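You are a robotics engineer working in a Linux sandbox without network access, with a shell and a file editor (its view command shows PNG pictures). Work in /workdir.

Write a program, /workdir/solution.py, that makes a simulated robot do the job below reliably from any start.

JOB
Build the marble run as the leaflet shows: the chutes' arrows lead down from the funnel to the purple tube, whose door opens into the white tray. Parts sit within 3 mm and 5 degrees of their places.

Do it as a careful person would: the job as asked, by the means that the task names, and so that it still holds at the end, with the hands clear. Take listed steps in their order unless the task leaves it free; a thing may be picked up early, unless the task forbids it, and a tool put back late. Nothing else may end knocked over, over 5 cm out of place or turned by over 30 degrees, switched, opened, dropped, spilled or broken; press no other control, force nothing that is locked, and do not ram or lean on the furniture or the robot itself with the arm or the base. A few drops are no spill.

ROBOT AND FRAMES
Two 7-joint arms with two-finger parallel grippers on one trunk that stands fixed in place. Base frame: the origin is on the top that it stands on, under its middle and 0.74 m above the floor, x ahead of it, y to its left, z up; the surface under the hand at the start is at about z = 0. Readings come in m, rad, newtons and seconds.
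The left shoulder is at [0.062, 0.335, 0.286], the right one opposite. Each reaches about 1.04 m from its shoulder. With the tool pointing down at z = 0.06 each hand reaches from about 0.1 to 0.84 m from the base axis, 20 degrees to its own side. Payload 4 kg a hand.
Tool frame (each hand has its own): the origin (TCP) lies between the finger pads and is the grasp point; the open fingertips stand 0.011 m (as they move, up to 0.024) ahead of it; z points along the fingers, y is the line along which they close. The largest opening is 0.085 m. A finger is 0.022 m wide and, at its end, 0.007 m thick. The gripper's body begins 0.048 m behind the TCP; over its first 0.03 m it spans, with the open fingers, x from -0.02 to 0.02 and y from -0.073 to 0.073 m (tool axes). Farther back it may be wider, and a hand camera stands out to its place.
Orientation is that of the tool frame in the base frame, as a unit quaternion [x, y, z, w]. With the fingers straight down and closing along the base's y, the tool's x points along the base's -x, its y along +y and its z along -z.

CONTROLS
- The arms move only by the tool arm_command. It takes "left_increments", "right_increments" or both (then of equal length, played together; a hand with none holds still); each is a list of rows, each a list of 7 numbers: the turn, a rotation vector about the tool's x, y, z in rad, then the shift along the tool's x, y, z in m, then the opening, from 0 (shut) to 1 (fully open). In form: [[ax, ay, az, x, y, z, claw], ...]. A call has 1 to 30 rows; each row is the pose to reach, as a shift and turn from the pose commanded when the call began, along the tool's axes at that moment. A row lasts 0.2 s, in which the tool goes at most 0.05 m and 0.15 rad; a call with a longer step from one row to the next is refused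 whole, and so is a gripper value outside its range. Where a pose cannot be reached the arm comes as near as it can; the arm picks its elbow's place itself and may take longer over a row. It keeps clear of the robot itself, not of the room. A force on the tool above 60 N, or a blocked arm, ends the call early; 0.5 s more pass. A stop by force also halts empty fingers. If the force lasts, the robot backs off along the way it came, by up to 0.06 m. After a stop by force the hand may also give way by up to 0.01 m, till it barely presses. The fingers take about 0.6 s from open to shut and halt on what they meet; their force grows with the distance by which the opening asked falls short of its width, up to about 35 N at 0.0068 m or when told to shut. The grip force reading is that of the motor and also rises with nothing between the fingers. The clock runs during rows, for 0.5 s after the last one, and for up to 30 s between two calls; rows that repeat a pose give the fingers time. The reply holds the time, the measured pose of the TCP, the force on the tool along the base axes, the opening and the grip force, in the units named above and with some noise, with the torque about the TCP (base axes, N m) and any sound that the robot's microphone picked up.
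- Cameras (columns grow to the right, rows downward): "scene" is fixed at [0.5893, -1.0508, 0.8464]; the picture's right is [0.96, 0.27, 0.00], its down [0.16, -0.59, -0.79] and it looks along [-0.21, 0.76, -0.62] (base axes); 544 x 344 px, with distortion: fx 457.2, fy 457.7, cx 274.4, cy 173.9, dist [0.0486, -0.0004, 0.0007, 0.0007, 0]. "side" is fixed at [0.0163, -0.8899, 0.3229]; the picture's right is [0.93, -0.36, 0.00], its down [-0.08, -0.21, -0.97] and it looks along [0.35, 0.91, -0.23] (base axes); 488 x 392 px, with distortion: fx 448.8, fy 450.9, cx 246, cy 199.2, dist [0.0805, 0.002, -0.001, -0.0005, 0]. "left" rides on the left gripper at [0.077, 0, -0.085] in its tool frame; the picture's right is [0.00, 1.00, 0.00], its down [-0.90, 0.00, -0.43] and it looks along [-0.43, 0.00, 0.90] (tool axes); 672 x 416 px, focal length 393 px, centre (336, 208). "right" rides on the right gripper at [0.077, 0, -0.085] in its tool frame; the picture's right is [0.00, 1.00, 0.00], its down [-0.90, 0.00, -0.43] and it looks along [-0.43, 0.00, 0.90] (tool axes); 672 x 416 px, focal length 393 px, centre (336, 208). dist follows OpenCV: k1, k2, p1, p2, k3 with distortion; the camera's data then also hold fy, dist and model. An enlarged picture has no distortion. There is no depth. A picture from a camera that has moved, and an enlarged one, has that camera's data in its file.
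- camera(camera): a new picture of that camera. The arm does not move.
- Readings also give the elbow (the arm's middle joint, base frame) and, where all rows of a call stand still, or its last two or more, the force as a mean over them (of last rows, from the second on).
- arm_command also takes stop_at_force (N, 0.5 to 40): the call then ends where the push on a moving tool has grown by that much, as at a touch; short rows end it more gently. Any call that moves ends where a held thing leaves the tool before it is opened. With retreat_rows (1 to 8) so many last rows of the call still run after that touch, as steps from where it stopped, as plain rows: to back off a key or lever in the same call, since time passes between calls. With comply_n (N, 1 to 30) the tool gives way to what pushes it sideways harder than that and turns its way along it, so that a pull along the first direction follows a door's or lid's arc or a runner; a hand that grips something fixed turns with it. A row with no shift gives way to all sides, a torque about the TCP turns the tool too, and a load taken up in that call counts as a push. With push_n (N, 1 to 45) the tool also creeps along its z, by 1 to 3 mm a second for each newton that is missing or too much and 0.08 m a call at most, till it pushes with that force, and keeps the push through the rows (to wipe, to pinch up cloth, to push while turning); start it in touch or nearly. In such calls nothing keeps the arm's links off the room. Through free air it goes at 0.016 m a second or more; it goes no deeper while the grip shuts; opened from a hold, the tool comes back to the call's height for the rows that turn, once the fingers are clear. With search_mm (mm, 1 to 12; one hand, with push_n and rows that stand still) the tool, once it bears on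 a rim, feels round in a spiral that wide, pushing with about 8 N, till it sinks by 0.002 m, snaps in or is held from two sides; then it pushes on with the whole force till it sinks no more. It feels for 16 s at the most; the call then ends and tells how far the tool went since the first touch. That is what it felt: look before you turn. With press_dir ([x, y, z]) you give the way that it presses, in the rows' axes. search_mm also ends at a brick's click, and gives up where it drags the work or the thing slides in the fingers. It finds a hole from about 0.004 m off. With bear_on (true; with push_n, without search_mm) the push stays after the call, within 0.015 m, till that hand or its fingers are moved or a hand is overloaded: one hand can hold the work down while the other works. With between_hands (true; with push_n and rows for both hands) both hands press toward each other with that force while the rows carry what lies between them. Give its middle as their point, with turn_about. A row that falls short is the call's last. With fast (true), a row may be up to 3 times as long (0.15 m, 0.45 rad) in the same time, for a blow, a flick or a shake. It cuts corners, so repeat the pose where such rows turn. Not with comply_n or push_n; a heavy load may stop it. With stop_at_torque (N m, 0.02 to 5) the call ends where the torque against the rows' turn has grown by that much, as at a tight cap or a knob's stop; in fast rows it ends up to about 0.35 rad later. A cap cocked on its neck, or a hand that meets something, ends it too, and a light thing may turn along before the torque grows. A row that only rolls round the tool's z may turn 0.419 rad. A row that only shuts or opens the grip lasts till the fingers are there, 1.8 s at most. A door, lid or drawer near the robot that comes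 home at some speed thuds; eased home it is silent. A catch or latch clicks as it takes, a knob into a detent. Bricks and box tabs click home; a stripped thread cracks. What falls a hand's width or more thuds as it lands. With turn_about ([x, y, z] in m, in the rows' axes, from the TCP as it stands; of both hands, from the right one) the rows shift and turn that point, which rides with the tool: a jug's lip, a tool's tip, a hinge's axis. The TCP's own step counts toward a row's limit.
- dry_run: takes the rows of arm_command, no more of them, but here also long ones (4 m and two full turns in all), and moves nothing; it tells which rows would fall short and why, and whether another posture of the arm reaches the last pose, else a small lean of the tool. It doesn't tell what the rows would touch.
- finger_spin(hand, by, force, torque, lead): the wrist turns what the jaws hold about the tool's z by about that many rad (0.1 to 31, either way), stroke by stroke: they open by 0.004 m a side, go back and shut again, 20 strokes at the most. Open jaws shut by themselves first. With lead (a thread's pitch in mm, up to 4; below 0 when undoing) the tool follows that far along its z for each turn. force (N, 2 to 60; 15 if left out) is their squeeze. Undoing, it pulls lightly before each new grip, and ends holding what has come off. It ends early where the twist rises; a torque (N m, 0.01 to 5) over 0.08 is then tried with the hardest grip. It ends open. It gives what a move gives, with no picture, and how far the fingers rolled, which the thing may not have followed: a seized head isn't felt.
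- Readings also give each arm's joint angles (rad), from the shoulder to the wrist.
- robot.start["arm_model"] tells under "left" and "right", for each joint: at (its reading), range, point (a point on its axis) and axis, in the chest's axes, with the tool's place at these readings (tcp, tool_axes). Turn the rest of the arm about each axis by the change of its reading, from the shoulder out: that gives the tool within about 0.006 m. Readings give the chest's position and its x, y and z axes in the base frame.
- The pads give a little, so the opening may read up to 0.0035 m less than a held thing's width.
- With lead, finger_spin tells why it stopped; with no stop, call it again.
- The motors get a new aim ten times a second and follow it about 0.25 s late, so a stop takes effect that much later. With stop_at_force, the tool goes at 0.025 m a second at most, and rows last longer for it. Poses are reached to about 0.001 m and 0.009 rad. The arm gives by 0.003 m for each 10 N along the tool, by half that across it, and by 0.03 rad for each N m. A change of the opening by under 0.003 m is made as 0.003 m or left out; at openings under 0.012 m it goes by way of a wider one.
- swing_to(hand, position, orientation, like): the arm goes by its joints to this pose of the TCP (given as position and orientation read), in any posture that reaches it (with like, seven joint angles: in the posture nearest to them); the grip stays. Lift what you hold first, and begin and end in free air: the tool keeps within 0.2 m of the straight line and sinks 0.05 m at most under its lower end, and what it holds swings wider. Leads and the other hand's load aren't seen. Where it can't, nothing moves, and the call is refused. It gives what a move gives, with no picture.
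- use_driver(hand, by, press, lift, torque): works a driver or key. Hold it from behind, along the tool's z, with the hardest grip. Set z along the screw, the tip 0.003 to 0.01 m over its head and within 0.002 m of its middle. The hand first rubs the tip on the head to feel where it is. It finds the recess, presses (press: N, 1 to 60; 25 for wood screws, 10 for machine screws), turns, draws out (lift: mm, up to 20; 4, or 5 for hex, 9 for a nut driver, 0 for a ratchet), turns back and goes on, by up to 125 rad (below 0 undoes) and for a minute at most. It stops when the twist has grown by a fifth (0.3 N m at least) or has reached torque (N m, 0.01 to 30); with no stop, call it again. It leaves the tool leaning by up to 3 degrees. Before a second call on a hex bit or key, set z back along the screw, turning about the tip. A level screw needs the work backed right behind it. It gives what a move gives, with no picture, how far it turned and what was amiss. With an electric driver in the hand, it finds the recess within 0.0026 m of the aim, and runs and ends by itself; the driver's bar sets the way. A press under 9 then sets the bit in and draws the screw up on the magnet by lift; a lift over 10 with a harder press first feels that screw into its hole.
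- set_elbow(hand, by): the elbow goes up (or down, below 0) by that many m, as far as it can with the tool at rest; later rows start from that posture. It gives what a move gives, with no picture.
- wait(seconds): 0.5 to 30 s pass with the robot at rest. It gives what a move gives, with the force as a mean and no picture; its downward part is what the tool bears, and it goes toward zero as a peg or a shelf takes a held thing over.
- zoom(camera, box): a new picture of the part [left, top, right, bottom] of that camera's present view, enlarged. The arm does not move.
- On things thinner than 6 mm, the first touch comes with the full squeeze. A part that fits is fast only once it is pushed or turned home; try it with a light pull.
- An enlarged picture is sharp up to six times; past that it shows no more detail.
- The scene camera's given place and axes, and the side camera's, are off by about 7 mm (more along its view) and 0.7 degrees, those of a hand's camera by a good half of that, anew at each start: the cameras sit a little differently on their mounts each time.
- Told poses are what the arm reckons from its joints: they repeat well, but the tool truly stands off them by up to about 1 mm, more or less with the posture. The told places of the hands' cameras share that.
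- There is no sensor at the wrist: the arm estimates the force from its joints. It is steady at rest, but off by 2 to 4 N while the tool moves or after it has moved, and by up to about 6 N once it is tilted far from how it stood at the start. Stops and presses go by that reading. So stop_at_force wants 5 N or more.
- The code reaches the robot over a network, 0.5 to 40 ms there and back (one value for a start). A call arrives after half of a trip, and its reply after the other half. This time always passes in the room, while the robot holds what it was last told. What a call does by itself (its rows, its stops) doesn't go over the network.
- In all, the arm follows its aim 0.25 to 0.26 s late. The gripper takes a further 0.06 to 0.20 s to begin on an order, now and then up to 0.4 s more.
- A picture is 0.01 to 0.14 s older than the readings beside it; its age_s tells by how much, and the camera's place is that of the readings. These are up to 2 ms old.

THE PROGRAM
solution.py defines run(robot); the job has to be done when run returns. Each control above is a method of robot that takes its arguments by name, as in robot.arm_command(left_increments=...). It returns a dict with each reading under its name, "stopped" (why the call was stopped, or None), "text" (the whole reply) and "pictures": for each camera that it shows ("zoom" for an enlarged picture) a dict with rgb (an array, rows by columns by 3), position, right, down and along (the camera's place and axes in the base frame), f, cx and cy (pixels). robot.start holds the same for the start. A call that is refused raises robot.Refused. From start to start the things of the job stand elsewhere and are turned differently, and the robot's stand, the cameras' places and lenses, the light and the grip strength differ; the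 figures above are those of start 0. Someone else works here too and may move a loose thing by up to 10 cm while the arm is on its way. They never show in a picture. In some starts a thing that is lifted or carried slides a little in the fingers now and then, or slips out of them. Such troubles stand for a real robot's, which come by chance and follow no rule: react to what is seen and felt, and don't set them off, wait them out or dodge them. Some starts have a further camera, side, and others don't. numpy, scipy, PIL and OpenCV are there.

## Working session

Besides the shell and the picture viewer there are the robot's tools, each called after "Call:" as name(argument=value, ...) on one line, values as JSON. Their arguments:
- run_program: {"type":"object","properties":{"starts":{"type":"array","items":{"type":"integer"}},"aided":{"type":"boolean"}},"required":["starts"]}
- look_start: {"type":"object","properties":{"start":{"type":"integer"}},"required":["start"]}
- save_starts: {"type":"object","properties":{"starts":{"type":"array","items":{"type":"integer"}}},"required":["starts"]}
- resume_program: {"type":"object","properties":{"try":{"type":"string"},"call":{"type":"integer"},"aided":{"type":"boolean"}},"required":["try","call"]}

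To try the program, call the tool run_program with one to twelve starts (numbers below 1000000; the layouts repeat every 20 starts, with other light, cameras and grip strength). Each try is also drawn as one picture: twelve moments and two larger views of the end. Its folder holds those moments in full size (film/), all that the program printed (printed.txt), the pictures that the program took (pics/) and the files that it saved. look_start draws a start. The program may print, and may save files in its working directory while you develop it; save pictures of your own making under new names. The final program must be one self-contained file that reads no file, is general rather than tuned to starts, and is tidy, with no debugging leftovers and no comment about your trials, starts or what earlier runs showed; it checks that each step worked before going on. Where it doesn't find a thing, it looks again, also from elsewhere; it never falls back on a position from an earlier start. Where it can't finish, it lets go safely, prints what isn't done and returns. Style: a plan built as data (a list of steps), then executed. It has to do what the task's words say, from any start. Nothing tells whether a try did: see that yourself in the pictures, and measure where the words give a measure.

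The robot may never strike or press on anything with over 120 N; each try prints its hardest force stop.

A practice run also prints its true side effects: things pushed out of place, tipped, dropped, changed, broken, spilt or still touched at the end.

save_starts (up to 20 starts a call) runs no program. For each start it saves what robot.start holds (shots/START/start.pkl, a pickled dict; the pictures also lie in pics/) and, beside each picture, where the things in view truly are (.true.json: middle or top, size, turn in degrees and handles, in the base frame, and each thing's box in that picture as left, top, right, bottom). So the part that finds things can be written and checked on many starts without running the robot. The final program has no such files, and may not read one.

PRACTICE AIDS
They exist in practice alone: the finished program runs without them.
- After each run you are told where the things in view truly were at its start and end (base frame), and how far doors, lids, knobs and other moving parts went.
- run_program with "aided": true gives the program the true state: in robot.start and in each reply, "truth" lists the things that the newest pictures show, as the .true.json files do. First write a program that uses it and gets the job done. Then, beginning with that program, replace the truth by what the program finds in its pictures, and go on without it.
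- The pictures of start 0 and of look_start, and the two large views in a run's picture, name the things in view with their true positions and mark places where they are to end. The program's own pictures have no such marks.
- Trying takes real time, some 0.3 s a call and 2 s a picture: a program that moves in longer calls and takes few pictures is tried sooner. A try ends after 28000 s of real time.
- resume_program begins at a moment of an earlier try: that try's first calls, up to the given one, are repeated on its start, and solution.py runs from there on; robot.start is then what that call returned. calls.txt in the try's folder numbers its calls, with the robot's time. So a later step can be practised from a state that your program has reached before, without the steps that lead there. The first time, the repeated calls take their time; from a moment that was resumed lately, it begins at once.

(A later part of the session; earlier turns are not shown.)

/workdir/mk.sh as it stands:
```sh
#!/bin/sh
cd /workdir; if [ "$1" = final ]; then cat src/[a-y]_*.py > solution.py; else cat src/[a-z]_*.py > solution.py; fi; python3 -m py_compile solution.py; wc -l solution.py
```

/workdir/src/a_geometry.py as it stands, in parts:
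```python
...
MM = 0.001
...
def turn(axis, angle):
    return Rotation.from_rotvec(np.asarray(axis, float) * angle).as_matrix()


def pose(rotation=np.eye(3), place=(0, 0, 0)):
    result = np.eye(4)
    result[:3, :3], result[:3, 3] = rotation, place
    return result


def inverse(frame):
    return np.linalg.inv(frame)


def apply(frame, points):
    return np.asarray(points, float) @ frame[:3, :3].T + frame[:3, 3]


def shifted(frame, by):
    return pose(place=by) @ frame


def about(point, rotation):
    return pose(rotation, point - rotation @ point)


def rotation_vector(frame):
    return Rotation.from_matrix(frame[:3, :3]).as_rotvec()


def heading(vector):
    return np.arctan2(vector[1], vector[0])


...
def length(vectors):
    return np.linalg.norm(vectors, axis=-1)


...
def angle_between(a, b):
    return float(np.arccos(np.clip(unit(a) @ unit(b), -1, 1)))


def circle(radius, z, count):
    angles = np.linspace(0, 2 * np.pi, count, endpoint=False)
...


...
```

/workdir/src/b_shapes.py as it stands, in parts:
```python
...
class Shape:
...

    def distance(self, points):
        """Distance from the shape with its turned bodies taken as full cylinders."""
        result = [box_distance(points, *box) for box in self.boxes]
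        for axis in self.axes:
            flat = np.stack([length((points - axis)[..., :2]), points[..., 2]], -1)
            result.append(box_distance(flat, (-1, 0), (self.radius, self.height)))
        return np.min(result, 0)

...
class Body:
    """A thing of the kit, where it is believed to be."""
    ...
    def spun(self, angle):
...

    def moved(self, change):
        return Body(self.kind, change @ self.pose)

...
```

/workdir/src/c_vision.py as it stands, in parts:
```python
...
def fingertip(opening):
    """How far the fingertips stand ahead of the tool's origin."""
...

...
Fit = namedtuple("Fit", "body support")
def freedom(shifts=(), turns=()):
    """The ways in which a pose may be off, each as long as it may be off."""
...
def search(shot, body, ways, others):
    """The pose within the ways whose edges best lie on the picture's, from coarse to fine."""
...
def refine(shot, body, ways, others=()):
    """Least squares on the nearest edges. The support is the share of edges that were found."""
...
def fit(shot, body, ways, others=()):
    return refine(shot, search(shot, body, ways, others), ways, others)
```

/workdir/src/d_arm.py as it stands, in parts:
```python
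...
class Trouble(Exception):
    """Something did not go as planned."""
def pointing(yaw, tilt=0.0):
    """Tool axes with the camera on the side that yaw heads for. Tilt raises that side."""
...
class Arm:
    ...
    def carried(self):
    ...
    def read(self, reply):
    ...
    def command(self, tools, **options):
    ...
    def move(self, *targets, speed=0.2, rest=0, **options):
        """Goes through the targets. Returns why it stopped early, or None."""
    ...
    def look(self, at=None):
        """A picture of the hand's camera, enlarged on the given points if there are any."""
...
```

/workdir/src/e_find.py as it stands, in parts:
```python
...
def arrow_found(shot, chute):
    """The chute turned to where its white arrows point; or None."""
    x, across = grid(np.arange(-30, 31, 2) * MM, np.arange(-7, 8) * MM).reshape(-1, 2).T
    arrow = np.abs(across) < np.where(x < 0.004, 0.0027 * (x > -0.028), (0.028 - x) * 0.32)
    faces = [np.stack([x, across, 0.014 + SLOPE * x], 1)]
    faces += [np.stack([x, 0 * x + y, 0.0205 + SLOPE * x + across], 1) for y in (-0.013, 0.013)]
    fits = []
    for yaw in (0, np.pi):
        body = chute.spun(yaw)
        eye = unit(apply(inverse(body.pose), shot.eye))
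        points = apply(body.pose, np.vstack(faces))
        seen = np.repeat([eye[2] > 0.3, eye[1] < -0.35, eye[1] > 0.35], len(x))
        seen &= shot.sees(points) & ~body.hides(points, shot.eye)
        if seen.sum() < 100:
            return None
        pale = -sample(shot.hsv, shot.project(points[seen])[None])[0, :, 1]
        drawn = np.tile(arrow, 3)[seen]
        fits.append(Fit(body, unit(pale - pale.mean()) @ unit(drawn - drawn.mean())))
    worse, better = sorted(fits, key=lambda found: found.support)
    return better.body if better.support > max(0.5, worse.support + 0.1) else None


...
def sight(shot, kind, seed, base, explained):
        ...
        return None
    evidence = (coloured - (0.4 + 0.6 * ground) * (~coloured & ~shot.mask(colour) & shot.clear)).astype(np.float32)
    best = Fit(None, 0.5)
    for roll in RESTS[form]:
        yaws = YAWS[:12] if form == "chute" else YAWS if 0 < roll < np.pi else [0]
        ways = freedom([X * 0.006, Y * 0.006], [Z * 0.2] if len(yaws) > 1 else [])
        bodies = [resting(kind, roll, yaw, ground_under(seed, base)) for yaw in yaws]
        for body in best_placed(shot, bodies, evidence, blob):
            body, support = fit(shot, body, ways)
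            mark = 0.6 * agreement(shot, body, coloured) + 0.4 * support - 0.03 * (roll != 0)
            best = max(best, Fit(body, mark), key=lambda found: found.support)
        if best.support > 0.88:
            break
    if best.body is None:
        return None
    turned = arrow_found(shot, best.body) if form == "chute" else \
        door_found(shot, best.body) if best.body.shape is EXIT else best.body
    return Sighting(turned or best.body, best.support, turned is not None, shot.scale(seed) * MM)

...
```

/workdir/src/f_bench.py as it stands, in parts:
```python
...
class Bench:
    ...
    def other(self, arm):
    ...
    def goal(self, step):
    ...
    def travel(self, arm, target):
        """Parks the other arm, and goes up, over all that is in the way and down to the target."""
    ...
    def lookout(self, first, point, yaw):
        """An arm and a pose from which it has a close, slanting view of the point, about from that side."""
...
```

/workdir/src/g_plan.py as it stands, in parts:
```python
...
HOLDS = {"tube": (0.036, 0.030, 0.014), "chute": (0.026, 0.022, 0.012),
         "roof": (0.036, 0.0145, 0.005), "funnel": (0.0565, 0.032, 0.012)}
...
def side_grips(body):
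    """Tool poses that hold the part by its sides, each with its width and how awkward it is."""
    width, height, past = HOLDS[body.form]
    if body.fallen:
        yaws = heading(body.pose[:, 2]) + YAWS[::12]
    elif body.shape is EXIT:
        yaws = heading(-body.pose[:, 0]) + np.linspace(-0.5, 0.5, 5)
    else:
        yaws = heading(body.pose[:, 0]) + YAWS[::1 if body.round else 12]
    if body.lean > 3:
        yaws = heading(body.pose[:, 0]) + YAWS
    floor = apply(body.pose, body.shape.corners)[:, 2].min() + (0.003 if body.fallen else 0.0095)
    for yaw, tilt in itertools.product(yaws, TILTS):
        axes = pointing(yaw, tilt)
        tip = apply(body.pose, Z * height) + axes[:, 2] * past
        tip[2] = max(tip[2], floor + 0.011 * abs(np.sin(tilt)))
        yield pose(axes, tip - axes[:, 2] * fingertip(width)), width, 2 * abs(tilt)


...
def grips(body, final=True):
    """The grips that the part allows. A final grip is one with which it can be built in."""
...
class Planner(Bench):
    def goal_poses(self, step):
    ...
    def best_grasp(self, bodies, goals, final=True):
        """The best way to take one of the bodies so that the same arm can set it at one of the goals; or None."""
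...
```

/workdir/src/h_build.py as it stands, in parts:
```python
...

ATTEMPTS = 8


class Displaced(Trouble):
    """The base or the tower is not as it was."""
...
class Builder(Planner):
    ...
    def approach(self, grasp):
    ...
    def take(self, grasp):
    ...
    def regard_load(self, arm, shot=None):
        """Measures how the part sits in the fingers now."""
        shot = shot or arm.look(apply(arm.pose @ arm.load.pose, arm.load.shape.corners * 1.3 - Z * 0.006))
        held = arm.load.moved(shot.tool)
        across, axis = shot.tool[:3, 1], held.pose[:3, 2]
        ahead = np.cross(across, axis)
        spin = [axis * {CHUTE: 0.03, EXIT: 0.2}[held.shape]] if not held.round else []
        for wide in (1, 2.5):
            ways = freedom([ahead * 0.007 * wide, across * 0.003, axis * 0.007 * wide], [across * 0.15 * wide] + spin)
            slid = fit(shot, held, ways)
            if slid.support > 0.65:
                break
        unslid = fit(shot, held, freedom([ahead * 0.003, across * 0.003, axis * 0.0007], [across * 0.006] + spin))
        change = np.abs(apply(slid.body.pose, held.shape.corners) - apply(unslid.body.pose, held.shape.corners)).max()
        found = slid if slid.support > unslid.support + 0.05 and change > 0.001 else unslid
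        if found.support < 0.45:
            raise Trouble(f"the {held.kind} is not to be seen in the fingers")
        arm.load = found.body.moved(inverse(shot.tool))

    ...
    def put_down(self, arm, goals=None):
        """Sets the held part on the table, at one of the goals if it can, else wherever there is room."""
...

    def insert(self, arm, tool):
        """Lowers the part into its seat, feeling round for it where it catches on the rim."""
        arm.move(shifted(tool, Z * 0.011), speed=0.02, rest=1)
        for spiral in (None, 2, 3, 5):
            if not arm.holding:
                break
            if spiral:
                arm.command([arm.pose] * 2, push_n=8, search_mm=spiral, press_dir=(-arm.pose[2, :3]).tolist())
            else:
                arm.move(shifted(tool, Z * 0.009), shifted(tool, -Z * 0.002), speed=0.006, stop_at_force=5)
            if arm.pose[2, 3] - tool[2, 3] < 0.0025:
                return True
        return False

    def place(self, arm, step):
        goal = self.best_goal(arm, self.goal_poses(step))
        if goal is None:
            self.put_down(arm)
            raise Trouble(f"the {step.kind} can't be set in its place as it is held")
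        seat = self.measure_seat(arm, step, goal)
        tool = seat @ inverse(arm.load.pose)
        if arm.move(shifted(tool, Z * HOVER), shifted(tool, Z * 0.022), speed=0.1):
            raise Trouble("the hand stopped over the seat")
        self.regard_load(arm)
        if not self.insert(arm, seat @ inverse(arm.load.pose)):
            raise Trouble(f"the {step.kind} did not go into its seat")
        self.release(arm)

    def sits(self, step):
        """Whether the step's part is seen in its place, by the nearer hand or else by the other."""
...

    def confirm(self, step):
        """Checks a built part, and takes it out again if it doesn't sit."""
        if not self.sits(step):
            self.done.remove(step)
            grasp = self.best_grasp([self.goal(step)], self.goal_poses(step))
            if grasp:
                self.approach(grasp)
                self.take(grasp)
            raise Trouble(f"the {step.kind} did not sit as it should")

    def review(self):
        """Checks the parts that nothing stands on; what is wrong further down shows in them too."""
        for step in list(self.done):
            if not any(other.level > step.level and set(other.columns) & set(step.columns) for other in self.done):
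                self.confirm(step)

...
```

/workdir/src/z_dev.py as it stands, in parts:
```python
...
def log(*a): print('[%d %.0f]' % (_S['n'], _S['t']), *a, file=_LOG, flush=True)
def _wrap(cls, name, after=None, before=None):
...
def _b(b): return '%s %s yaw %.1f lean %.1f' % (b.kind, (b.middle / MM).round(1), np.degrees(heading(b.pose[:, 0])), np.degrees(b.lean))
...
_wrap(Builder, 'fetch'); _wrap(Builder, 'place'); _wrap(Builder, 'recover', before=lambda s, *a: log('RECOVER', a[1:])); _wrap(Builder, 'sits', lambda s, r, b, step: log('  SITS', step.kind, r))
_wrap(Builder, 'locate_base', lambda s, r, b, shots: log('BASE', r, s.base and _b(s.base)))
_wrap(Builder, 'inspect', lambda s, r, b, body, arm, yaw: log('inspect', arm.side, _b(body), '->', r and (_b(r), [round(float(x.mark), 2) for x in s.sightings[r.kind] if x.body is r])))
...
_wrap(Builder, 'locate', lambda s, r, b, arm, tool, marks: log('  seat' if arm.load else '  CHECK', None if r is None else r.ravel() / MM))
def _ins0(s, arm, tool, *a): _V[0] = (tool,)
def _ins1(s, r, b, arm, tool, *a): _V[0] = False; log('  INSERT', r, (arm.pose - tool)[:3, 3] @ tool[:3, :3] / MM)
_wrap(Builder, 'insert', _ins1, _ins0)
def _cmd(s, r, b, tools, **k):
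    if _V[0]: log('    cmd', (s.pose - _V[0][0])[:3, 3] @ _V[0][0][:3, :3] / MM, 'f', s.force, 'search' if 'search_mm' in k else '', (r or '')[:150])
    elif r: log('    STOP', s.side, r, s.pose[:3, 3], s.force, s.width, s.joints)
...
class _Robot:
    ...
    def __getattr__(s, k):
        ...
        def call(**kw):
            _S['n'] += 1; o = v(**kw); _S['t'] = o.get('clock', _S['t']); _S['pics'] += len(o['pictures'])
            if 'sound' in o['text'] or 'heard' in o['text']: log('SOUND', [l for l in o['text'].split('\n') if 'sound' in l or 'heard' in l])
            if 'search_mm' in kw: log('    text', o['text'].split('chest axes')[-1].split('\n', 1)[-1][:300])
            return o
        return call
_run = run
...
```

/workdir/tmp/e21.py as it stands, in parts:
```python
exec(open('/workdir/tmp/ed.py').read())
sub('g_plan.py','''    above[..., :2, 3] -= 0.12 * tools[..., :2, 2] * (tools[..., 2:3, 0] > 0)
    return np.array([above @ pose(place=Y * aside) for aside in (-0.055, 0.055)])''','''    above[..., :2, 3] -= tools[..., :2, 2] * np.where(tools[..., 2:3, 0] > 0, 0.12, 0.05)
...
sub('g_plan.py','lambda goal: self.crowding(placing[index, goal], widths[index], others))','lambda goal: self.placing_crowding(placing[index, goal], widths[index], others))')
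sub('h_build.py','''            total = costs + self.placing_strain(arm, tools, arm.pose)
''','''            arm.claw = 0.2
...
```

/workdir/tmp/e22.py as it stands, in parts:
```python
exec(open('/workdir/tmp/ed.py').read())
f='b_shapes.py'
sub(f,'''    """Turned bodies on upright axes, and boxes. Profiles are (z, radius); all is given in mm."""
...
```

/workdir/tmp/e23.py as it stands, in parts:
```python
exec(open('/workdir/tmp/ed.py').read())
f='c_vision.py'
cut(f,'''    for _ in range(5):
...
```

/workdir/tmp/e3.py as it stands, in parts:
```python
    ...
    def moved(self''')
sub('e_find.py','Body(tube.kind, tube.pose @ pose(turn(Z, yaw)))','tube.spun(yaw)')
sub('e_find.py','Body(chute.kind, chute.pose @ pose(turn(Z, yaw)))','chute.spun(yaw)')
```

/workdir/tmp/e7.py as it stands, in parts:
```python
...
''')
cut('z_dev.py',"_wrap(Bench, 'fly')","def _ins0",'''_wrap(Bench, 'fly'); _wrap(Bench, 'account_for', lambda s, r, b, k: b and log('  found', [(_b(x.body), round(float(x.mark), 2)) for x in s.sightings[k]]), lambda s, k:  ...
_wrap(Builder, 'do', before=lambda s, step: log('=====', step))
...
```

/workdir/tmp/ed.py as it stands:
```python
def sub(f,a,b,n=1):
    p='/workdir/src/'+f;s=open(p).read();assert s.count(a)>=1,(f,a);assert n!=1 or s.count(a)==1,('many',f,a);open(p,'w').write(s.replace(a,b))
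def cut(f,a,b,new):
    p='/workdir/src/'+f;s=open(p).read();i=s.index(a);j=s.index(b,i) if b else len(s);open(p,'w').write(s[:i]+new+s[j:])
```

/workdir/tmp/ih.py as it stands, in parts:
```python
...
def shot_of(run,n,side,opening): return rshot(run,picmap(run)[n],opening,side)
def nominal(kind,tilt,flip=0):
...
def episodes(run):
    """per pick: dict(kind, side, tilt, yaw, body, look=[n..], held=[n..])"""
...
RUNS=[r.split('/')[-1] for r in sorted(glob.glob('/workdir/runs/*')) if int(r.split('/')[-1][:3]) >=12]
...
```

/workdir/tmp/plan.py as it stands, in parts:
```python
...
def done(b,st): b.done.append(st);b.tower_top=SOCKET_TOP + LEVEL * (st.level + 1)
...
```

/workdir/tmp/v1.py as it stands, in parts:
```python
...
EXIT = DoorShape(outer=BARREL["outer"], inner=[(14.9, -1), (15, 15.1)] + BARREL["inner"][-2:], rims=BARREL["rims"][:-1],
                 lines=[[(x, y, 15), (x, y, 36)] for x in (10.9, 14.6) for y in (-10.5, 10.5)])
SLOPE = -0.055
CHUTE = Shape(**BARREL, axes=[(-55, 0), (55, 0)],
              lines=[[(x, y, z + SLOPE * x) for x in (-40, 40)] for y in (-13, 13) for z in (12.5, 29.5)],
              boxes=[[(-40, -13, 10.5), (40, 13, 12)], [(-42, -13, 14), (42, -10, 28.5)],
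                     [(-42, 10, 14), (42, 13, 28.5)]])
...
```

View /workdir/tmp/a.png

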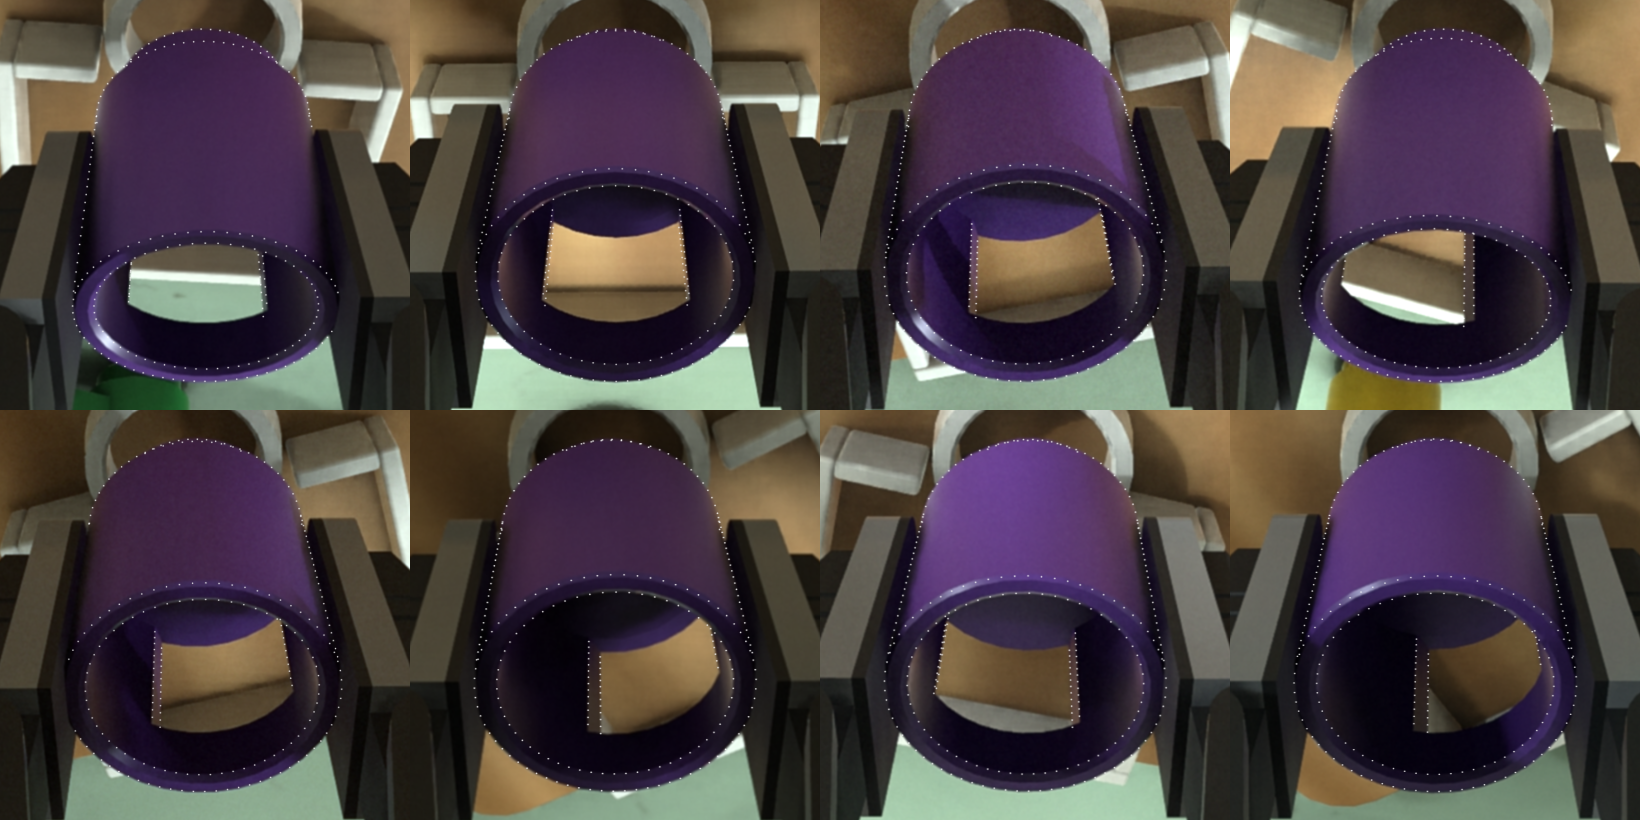

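```bash
cd /workdir/tmp && cat > e24.py <<'E'
exec(open('/workdir/tmp/ed.py').read())
f='c_vision.py'
sub(f,'''    return refine(shot, search(shot, body, ways, others), ways, others)
''','''    return refine(shot, search(shot, body, ways, others), ways, others)


def best_of(fits):
    return max(fits, key=lambda found: found.support)
''')
sub('e_find.py','best = max(best, Fit(body, mark), key=lambda found: found.support)','best = best_of([best, Fit(body, mark)])')
f='g_plan.py'
sub(f,'''        yield pose(axes, tip - axes[:, 2] * fingertip(width)), width, 2 * abs(tilt)
''','''        off_door = axes[:, 1] @ body.pose[:3, 0] if body.shape is EXIT and not body.fallen else 0
        yield pose(axes, tip - axes[:, 2] * fingertip(width)), width, 2 * abs(tilt) + 3 * off_door ** 2
''')
f='h_build.py'
cut(f,'''        spin = [axis * {CHUTE''','''        change = np.abs(apply(slid''','''        spin = [axis * {CHUTE: 0.02, EXIT: 0.05}[held.shape]] if not held.round else []

        def sliding(by, tipping):
            return freedom([ahead * (0.0025 + by), across * 0.002, axis * by], [across * tipping] + spin)

        unslid = best_of(fit(shot, held.spun(yaw), sliding(0.0007, 0.006))
                         for yaw in (DOOR_TURNS if held.shape is EXIT else [0]))
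        lower = [unslid.body.moved(pose(place=-Z * drop)) for drop in np.arange(0, 0.016, 0.003)]
        lower.append(fit(shot, lower[2], sliding(0.012, 0.35)).body)
        slid = best_of(fit(shot, body, sliding(0.002, 0.07)) for body in lower)
''')
sub(f,'ATTEMPTS = 8\n','ATTEMPTS = 8\nDOOR_TURNS = np.linspace(-0.28, 0.28, 9)\nDOOR_TOLERANCE = np.radians(3)\n')
cut(f,'''    def insert(self''','''    def place(self''','''    def insert(self, arm, tool):
        """Lowers the part into its seat. Where it catches on the rim, pushes, and then feels round for the seat."""
        arm.move(shifted(tool, Z * 0.011), speed=0.02, rest=1)
        arm.move(shifted(tool, Z * 0.009), shifted(tool, -Z * 0.002), speed=0.006, stop_at_force=5)
        home = max(tool[2, 3] + 0.0025, min(arm.pose[2, 3] - 0.006, tool[2, 3] + 0.005))
        for feeling in ({}, {"search_mm": 2}, {"search_mm": 3}, {"search_mm": 5}):
            if arm.holding and arm.pose[2, 3] > home:
                arm.command([arm.pose] * (2 if feeling else 8), push_n=8, press_dir=(-arm.pose[2, :3]).tolist(),
                            **feeling)
        return arm.holding and arm.pose[2, 3] <= home

''')
cut(f,'''    def confirm(self''','''    def review(self''','''    def door_askew(self):
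        """How far the purple tube's door is seen to be turned away from the tray."""
        tube = next(body for body in self.built if body.shape is EXIT)
        arm, view = self.lookout(min(self.arms, key=self.parked), tube.middle, heading(tube.pose[:, 0]))
        arm.claw = 1.0
        self.travel(arm, view)
        shot = arm.look(tube.middle + circle(0.035, 0, 12))
        others = [self.base] + [body for body in self.built if body.shape is not EXIT]
        ways = freedom([X * 0.004, Y * 0.004, Z * 0.001], [Z * 0.05])
        seen, support = best_of(fit(shot, tube.spun(yaw), ways, others) for yaw in DOOR_TURNS)
        return angle_between(seen.pose[:3, 0], tube.pose[:3, 0]) if support > 0.5 else 0.0

    def take_out(self, step):
        if self.holder:
            self.put_down(self.holder)
        self.done.remove(step)
        grasp = self.best_grasp([self.goal(step)], self.goal_poses(step))
        if grasp:
            self.approach(grasp)
            self.take(grasp)

    def confirm(self, step):
        """Checks a built part, and takes it out again if it doesn't sit or has turned the door."""
        if not self.sits(step):
            self.take_out(step)
            raise Trouble(f"the {step.kind} did not sit as it should")
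        if "tray" in step.columns and step.level < 2 and self.door_askew() > DOOR_TOLERANCE:
            for old in [old for old in self.done if "tray" in old.columns][::-1]:
                self.take_out(old)
            raise Trouble("the door did not face the tray")

''')
sub('z_dev.py',"_wrap(Builder, 'locate_base'","_wrap(Builder, 'door_askew', lambda s, r, b: log('  DOOR %.1f' % np.degrees(r)))\n_best = best_of\ndef best_of(fits):\n    fits = list(fits); r = _best(fits)\n    if len(fits) != 2: log('    best', ' '.join('%.2f' % f.support for f in fits), _b(r.body))\n    return r\n_wrap(Builder, 'locate_base'")
sub('z_dev.py',"'search' if 'search_mm' in k else ''","'search' if 'search_mm' in k else 'push' if 'push_n' in k else ''")
sub('z_dev.py',"(r or '')[:150]","(r or '')[29:70]")
sub('z_dev.py',"""            if 'search_mm' in kw: log('    text', o['text'].split('chest axes')[-1].split('\\n', 1)[-1][:300])\n""","")
E
python3 e24.py; cat > ev2.py <<'E'
from ih import *
from multiprocessing import Pool
def one(e):
    out=[];b0=nominal(e['kind'],e['tilt'],e['flip'] if 'chute' in e['kind'] else 0)
    if 'purple' in e['kind']:
        b=Body(e['kind'],pose(turn(Z,np.radians(e['byaw']))));T=grips(b)[0];A=pointing(np.radians(e['yaw']),np.radians(e['tilt']))
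        b0=b.moved(inverse(T[np.abs(T[:,:3,:3]-A).sum((1,2)).argmin()]))
    rng=np.random.default_rng(e['held'][0])
    for n in e['held'][:3]:
        shot=shot_of(e['run'],n,e['side'],e['w']);held=b0.moved(shot.tool)
        across, axis = shot.tool[:3, 1], held.pose[:3, 2];ahead = np.cross(across, axis)
        class A: load=b0
        k=0
        if FAKE: k=rng.uniform(1.5,13);A.load=held.moved(shifted(about(held.middle,turn(across,rng.normal()*.04)),Z*k*MM+ahead*rng.normal()*MM)).moved(inverse(shot.tool))
        t=time.time()
        try: Builder.regard_load(None,A,shot)
        except Trouble: A.load=b0.moved(pose(place=Z*.099))
        b=A.load.moved(shot.tool)
        d=(b.pose-held.pose)[:3,3]/MM;r=np.degrees(rotation_vector(b.pose@inverse(held.pose)))
        out.append([d@ahead,d@across,d@axis,r@across,r@axis,k,time.time()-t])
    return out
FAKE=int(sys.argv[3])
if __name__=='__main__':
    E=[e for r in RUNS for e in episodes(r) if sys.argv[1] in e['kind'] and abs(e['w']-HOLDS[e['kind'].split()[1]][0])<.002 and e['held'] and e['lean']<1]
    R=Pool(2).map(one,E)
    for e,o in zip(E,R):
        if np.abs(np.array(o)[:,2:4]).max()<float(sys.argv[2]): continue
        print(e['run'][4:],e['kind'][:3],int(e['tilt']),e['flip'],e['held'][0],' | '.join('%4.1f %4.1f %4.1f p%4.1f y%4.1f k%.0f %.1fs'%tuple(v) for v in o))
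    A=np.vstack(R);print(len(A),np.median(A,0),np.percentile(np.abs(A),90,axis=0))
E
python3 ev2.py purple 0 0; for k in yellow chute roof funnel; do echo $k; python3 ev2.py $k 1.8 0; done;  echo FAKE; for k in purple yellow chute roof funnel; do echo $k; python3 ev2.py $k 2 1; done
```

```text
start1 pur -12 0 59  0.3  0.3 -1.0 p 0.3 y-5.2 k0 2.1s |  0.3  0.3 -0.9 p 0.2 y-5.2 k0 2.1s |  0.2  0.4 -0.8 p 0.4 y-5.5 k0 2.4s
start11 pur 0 0 67  1.2  0.6 -0.3 p-0.2 y-0.2 k0 2.3s |  1.1  0.5 -0.3 p 0.2 y-0.1 k0 2.8s |  1.1  0.5 -0.3 p 0.1 y-0.1 k0 2.7s
start2 pur 0 0 87  0.2 -0.2 -1.0 p 0.5 y-0.7 k0 2.5s |  0.2 -0.2 -0.9 p 0.2 y-0.6 k0 2.3s |  0.1 -0.2 -1.0 p 0.5 y-0.9 k0 2.6s
start15 pur -12 0 101  0.7  0.6 -0.2 p-0.1 y 4.3 k0 2.0s |  0.7  0.6 -0.3 p-0.1 y 4.2 k0 2.0s |  0.5  0.6 -0.1 p 0.0 y 4.1 k0 2.5s
start17 pur 0 0 59 -1.4 -0.6  0.2 p 0.4 y 2.0 k0 2.8s | -1.4 -0.6  0.2 p 0.3 y 2.2 k0 2.1s | -1.4 -0.6  0.3 p 0.2 y 2.2 k0 2.7s
start65 pur 0 0 65 -0.2 -0.1 -0.7 p 0.2 y 1.8 k0 1.6s | -0.1 -0.0 -0.7 p-0.0 y 1.3 k0 2.2s | -0.3 -0.0 -0.7 p 0.4 y 1.2 k0 2.5s
start66 pur 0 0 71  0.4 -0.0 -0.1 p 0.0 y-0.1 k0 2.2s |  0.4 -0.0 -0.2 p 0.3 y-0.0 k0 2.0s |  0.3 -0.0 -0.1 p 0.4 y-0.1 k0 2.4s
start89 pur 0 0 65  0.2 -0.2 -0.1 p-0.2 y 3.5 k0 2.3s |  0.1 -0.1 -0.0 p-0.2 y 3.4 k0 2.4s |  0.1 -0.2 -0.1 p 0.0 y 3.3 k0 1.8s
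24 [ 0.19 -0.03 -0.3   0.17  0.57  0.    2.34] [1.35 0.63 0.95 0.43 4.95 0.   2.73]
yellow
120 [ 0.16 -0.06 -0.63  0.38  0.    0.    0.56] [1.18 0.65 0.85 0.45 0.   0.   0.79]
chute
start17 ora -12 1 217 -1.3 -0.7 -0.0 p 0.0 y-0.0 k0 2.0s | -1.2 -0.7 -0.2 p-0.0 y-0.0 k0 2.0s | -1.8 -0.7 -3.3 p 1.3 y 0.1 k0 1.9s
start17 red -12 1 297 -0.1 -0.7 -14.1 p 1.9 y 0.3 k0 1.9s | -0.3 -0.6 -13.9 p 2.0 y 0.4 k0 1.9s | -0.3 -0.4 -13.9 p 1.9 y 0.6 k0 2.2s
98 [-0.49 -0.19 -0.32 -0.18 -0.04  0.    1.92] [1.1  0.6  1.01 0.46 0.31 0.   2.06]
roof
start1 pin 0 1 230  0.5  0.3 -0.4 p 0.2 y 0.0 k0 1.1s |  6.6  0.4  0.0 p-28.5 y-0.0 k0 1.1s |  0.5  0.3 -0.4 p 0.3 y-0.0 k0 1.5s
start89 pin 0 1 331  0.5 -0.2 -1.0 p-2.8 y 0.0 k0 0.5s | -0.4 -0.2 -0.6 p 0.3 y 0.0 k0 0.5s | -0.4 -0.1 -0.5 p 0.2 y-0.0 k0 0.6s
48 [ 0.24 -0.18 -0.55  0.21 -0.    0.    1.04] [0.95 0.61 0.7  0.38 0.   0.   1.29]
funnel
24 [-0.77 -0.2   0.89 -0.05  0.    0.    1.1 ] [1.56 0.69 1.1  0.37 0.   0.   1.45]
FAKE
purple
24 [ 0.13 -0.01 -0.26  0.53  0.89  6.65  2.49] [1.47 0.61 1.19 1.07 4.84 8.66 2.82]
yellow
start89 yel 0 1 161  1.4  0.3 -2.6 p 1.6 y-0.0 k7 1.2s | -0.6  0.9  2.5 p-0.6 y-0.0 k5 0.9s |  0.4  0.6 -0.2 p 0.7 y 0.0 k11 0.8s
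120 [ 0.02 -0.05 -0.57  0.81  0.    7.73  0.94] [ 1.07  0.65  1.09  1.17  0.   11.95  1.34]
chute
start17 blu -45 1 168  0.2  1.5 -2.4 p 0.8 y 2.2 k5 1.9s |  0.9 -1.4 -1.2 p-0.6 y-0.8 k11 1.8s |  0.9 -0.6 -0.9 p-0.8 y 0.0 k3 2.0s
start17 ora -12 1 217 -1.4 -0.7  0.0 p 0.0 y-0.0 k11 1.7s | -1.2 -0.7 -0.1 p 0.0 y 0.0 k9 2.4s | -1.8 -0.7 -3.3 p 1.3 y 0.1 k9 2.1s
start17 red -12 1 297 -0.1 -0.8 -14.1 p 1.9 y 0.2 k2 2.2s | -0.4 -0.5 -13.9 p 2.0 y 0.4 k5 2.0s | -4.4 -0.4 -10.1 p 3.1 y-0.8 k12 2.0s
98 [-0.46 -0.19 -0.31 -0.13 -0.03  8.38  1.91] [ 1.18  0.61  1.08  0.6   0.3  12.07  2.16]
roof
start89 pin 0 1 331 -1.3 -0.2  0.7 p 0.7 y-0.0 k5 1.0s | -1.2 -0.2  0.6 p 0.5 y 0.0 k5 0.4s |  6.7 -0.1 -2.5 p-27.4 y-0.0 k11 0.7s
48 [-0.37 -0.18  0.26  0.45  0.    8.73  0.88] [ 1.26  0.66  0.97  1.15  0.   12.23  1.24]
funnel
24 [-0.58 -0.17  0.78 -0.21  0.    7.14  1.13] [ 1.84  0.65  1.36  0.55  0.   11.18  1.42]
```

```bash
cd /workdir/tmp && cat > e25.py <<'E'
exec(open('/workdir/tmp/ed.py').read())
f='h_build.py'
sub(f,'{CHUTE: 0.02, EXIT: 0.05}','{CHUTE: 0.006, EXIT: 0.05}')
cut(f,'''        slid = best_of(fit(shot, body, sliding(0.002''','''        if found.support < 0.45:''','''        slid = [fit(shot, body, sliding(0.002, 0.07)) for body in lower]
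        found = best_of([unslid] + [Fit(body, support - 0.04 - 0.4 * angle_between(body.pose[:3, 2], axis))
                                    for body, support in slid if body.apart(unslid.body) > 0.001])
''')
sub(f,'if found.support < 0.45:\n            raise Trouble(f"the {held.kind} is not','if found.support < 0.42:\n            raise Trouble(f"the {held.kind} is not')
sub('b_shapes.py','''    def distance(self, points):
        return self.shape.distance(''','''    def apart(self, other):
        """How far this pose of the thing is from the other, at the corner that differs most."""
        return length(apply(self.pose - other.pose, self.shape.corners)).max()

    def distance(self, points):
        return self.shape.distance(''')
E
python3 e25.py;  for k in chute roof; do echo $k; python3 ev2.py $k 1.8 0; done;  echo FAKE; for k in chute roof; do echo $k; python3 ev2.py $k 2 1; done; cat sv.py
```

```text
chute
start17 ora -12 1 217 -1.4 -0.7 -0.0 p 0.0 y-0.0 k0 2.0s | -1.2 -0.7 -0.1 p 0.0 y 0.0 k0 1.7s | -1.8 -0.7 -3.3 p 1.3 y 0.0 k0 2.0s
start17 red -12 1 297 -0.1 -0.5 -14.1 p 2.0 y 0.5 k0 2.0s | -0.4 -0.7 -13.8 p 2.0 y 0.2 k0 1.2s | -0.3 -0.5 -13.9 p 1.9 y 0.5 k0 1.9s
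98 [-0.47 -0.18 -0.34 -0.2  -0.04  0.    1.89] [1.09 0.6  1.01 0.46 0.31 0.   2.11]
roof
start89 pin 0 1 331  0.5 -0.2 -1.0 p-2.8 y 0.0 k0 1.2s | -0.4 -0.2 -0.6 p 0.3 y 0.0 k0 0.7s | -0.4 -0.1 -0.5 p 0.2 y-0.0 k0 0.7s
48 [ 0.24 -0.18 -0.55  0.23 -0.    0.    1.07] [0.9  0.61 0.7  0.38 0.   0.   1.3 ]
FAKE
chute
start17 blu -45 1 168  0.2 -0.8 -2.5 p 0.9 y-0.3 k5 2.0s |  0.9 -0.8 -1.2 p-0.6 y-0.2 k11 1.7s |  0.8 -0.6 -0.9 p-0.8 y-0.1 k3 2.0s
start17 ora -12 1 217 -1.4 -0.7  0.0 p 0.0 y-0.0 k11 1.8s | -1.2 -0.7 -0.2 p 0.1 y 0.0 k9 1.9s | -1.8 -0.7 -3.3 p 1.3 y 0.0 k9 2.2s
start17 red -12 1 297 -0.1 -0.7 -14.1 p 1.9 y 0.3 k2 2.0s | -0.7 -0.5 -13.5 p 2.0 y 0.5 k5 2.0s | 20.6  0.0 -96.8 p-0.0 y 0.0 k12 1.9s
98 [-0.57 -0.16 -0.29 -0.14 -0.04  8.38  1.88] [ 1.19  0.61  1.09  0.58  0.28 12.07  2.06]
roof
48 [-0.42 -0.18  0.28  0.48  0.    8.73  0.83] [ 1.21  0.66  0.82  1.09  0.   12.23  1.16]
from dv import *
CAL={}
for s,h,B,obs,sup in pickle.load(open('tmp/cal.pkl','rb')):
    def res(x):
        M=pose(turn(x[3:6],1),x[:3]);Bp=B@pose(turn(Z,x[8]),[x[6],x[7],0]);out=[]
        for told,f,c,k,px in obs:
            l=apply(inverse(told@M),apply(Bp,BASE.axes[k]+Z*.026));out+=list((l[:2]-(px-c)/f*l[2])/MM)
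        return np.r_[out,x[:3]*80,x[3:6]*50]
    x=least_squares(res,np.zeros(9)).x;CAL[s,h]=pose(turn(x[3:6],1),x[:3])
for s in map(int,sys.argv[1:]):
    B=tbodies(s);base=[b for b in B if b.form=='base'][0];shots=[]
    for h,n in(('L','left'),('R','right')):
        fs=sorted(glob.glob(f'runs/006_start{s}/pics/*{n}.png'))[1:4];g=balance(pic(fs[0]))
        shots+=[Shot(pic(f),CAL[s,h],g) for f in fs]
    t=time.time();P=find_plate(shots);print('==',s,'plate',(P-base.pose)[:2,3]/MM,np.degrees(wrap(2*(heading(P[:,0])-heading(base.pose[:,0])))/2).round(1),round(time.time()-t,1))
    t=time.time()
    for kind in dict.fromkeys(p.kind for p in PLAN):
        n=sum(p.kind==kind for p in PLAN);D=[]
        for sh in shots: D=distinct([d for d in D if not gone(sh,d.body)]+detect(sh,kind,base,[]))[:n]
        o=[]
        for d in D:
            b=min([b for b in B if b.kind==kind],key=lambda b:length(d.body.middle-b.middle));e=length(d.body.middle-b.middle)/MM
            ye=np.degrees(wrap(heading(d.body.pose[:,0])-heading(b.pose[:,0]))) if 'chute' in kind or 'purple' in kind else 0
            if e>4 or d.body.lean>.1 or d.mark<.75 or not d.turned or abs(ye)>3:o.append('%s e%.0f m%.2f l%.1f %s ye%.0f'%(d.body.middle[:2],e,d.mark,d.body.lean,d.turned,ye))
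        if o or len(D)!=n: print(kind,len(D),'/',n,o)
    print('%.1fs'%(time.time()-t))
```

```bash
cd /workdir/tmp && cat > e26.py <<'E'
exec(open('/workdir/tmp/ed.py').read())
f='h_build.py'
cut(f,'''    def insert(self''','''    def place(self''','''    def home(self, arm, seat):
        """Whether the held part is down in its seat, also if it has slid in the fingers since the last look."""
        if not arm.holding:
            raise Trouble(f"the {arm.load.kind} left the fingers over its seat")
        if (arm.carried[0].pose - seat)[2, 3] >= SEATED:
            self.regard_load(arm)
        return (arm.carried[0].pose - seat)[2, 3] < SEATED

    def insert(self, arm, seat):
        """Lowers the part into its seat. Where it catches on the rim, pushes, and then feels round for the seat."""
        tool = seat @ inverse(arm.load.pose)
        if not arm.move(shifted(tool, Z * 0.011), speed=0.02, rest=1):
            arm.move(shifted(tool, Z * 0.009), shifted(tool, -Z * 0.002), speed=0.006, stop_at_force=5)
        for feeling in ({}, {"search_mm": 2}, {"search_mm": 3}, {"search_mm": 5}):
            if self.home(arm, seat):
                return True
            arm.command([arm.pose] * (2 if feeling else 8), push_n=8, press_dir=(-arm.pose[2, :3]).tolist(), **feeling)
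        return self.home(arm, seat)

''')
sub(f,'self.insert(arm, seat @ inverse(arm.load.pose))','self.insert(arm, seat)')
sub(f,'shifted(tool, Z * 0.022), speed=0.1','shifted(tool, Z * 0.026), speed=0.1')
sub(f,'ATTEMPTS = 8\n','ATTEMPTS = 8\nSEATED = 0.0025\n')
sub('z_dev.py',"def _ins0(s, arm, tool, *a): _V[0] = (tool,)","def _ins0(s, arm, seat, *a): _V[0] = (seat @ inverse(arm.load.pose),)")
sub('z_dev.py',"def _ins1(s, r, b, arm, tool, *a): _V[0] = False;","def _ins1(s, r, b, arm, seat, *a): tool = _V[0][0]; _V[0] = False;")
f='e_find.py'
sub(f,'''            body, support = fit(shot, body, ways)
''','''            body, support = best_of(fit(shot, body.spun(spin), ways) for spin in [0, np.pi][:len(body.shape.axes)])
''')
sub(f,'0.014 + SLOPE * x','0.0142 + SLOPE * x')
sub('z_dev.py',"if len(fits) != 2: log","if _tb.extract_stack(limit=2)[0].name != 'sight' and len(fits) > 1: log")
E
python3 e26.py; cd ..; (python3 tmp/sv.py 0 1 2 3 4 > tmp/o1.txt & python3 tmp/sv.py 5 6 7 8 9 > tmp/o2.txt; wait); cat tmp/o1.txt tmp/o2.txt
```

```text
== 0 plate [0. 1.] 0.8 0.3
purple tube 1 / 1 ['[ 0.34 -0.22] e0 m0.83 l0.0 False ye-144']
23.3s
== 1 plate [-1.  1.] -1.0 0.3
purple tube 1 / 1 ['[ 0.27 -0.39] e2 m0.78 l0.0 True ye5']
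29.9s
== 2 plate [0. 1.] -0.3 0.3
purple tube 1 / 1 ['[ 0.44 -0.33] e2 m0.88 l0.0 False ye3']
yellow tube 5 / 5 ['[ 0.42 -0.41] e5 m0.90 l0.0 True ye0']
orange chute 1 / 1 ['[0.5  0.08] e5 m0.87 l0.0 True ye0']
teal funnel 1 / 1 ['[ 0.33 -0.44] e5 m0.86 l0.0 True ye0']
27.7s
== 3 plate [-1. -1.] -1.0 0.3
purple tube 1 / 1 ['[ 0.41 -0.21] e1 m0.83 l0.0 False ye-9']
27.7s
== 4 plate [0. 0.] -0.6 0.3
29.0s
== 5 plate [0. 1.] -0.9 0.3
purple tube 1 / 1 ['[ 0.25 -0.16] e2 m0.80 l0.0 False ye-22']
28.7s
== 6 plate [2. 0.] 1.0 0.3
purple tube 1 / 1 ['[ 0.54 -0.09] e0 m0.87 l0.0 False ye-168']
22.7s
== 7 plate [3. 0.] -0.6 0.3
purple tube 1 / 1 ['[ 0.28 -0.24] e1 m0.82 l0.0 False ye-92']
27.8s
== 8 plate [ 5. -1.] 0.8 0.3
purple tube 1 / 1 ['[ 0.3  -0.18] e3 m0.78 l0.0 True ye-5']
25.8s
== 9 plate [-1. -1.] 0.5 0.3
purple tube 1 / 1 ['[ 0.24 -0.19] e2 m0.75 l0.0 True ye-4']
29.4s
```

```bash
cd /workdir && ./mk.sh
```

```text
1741 solution.py
```

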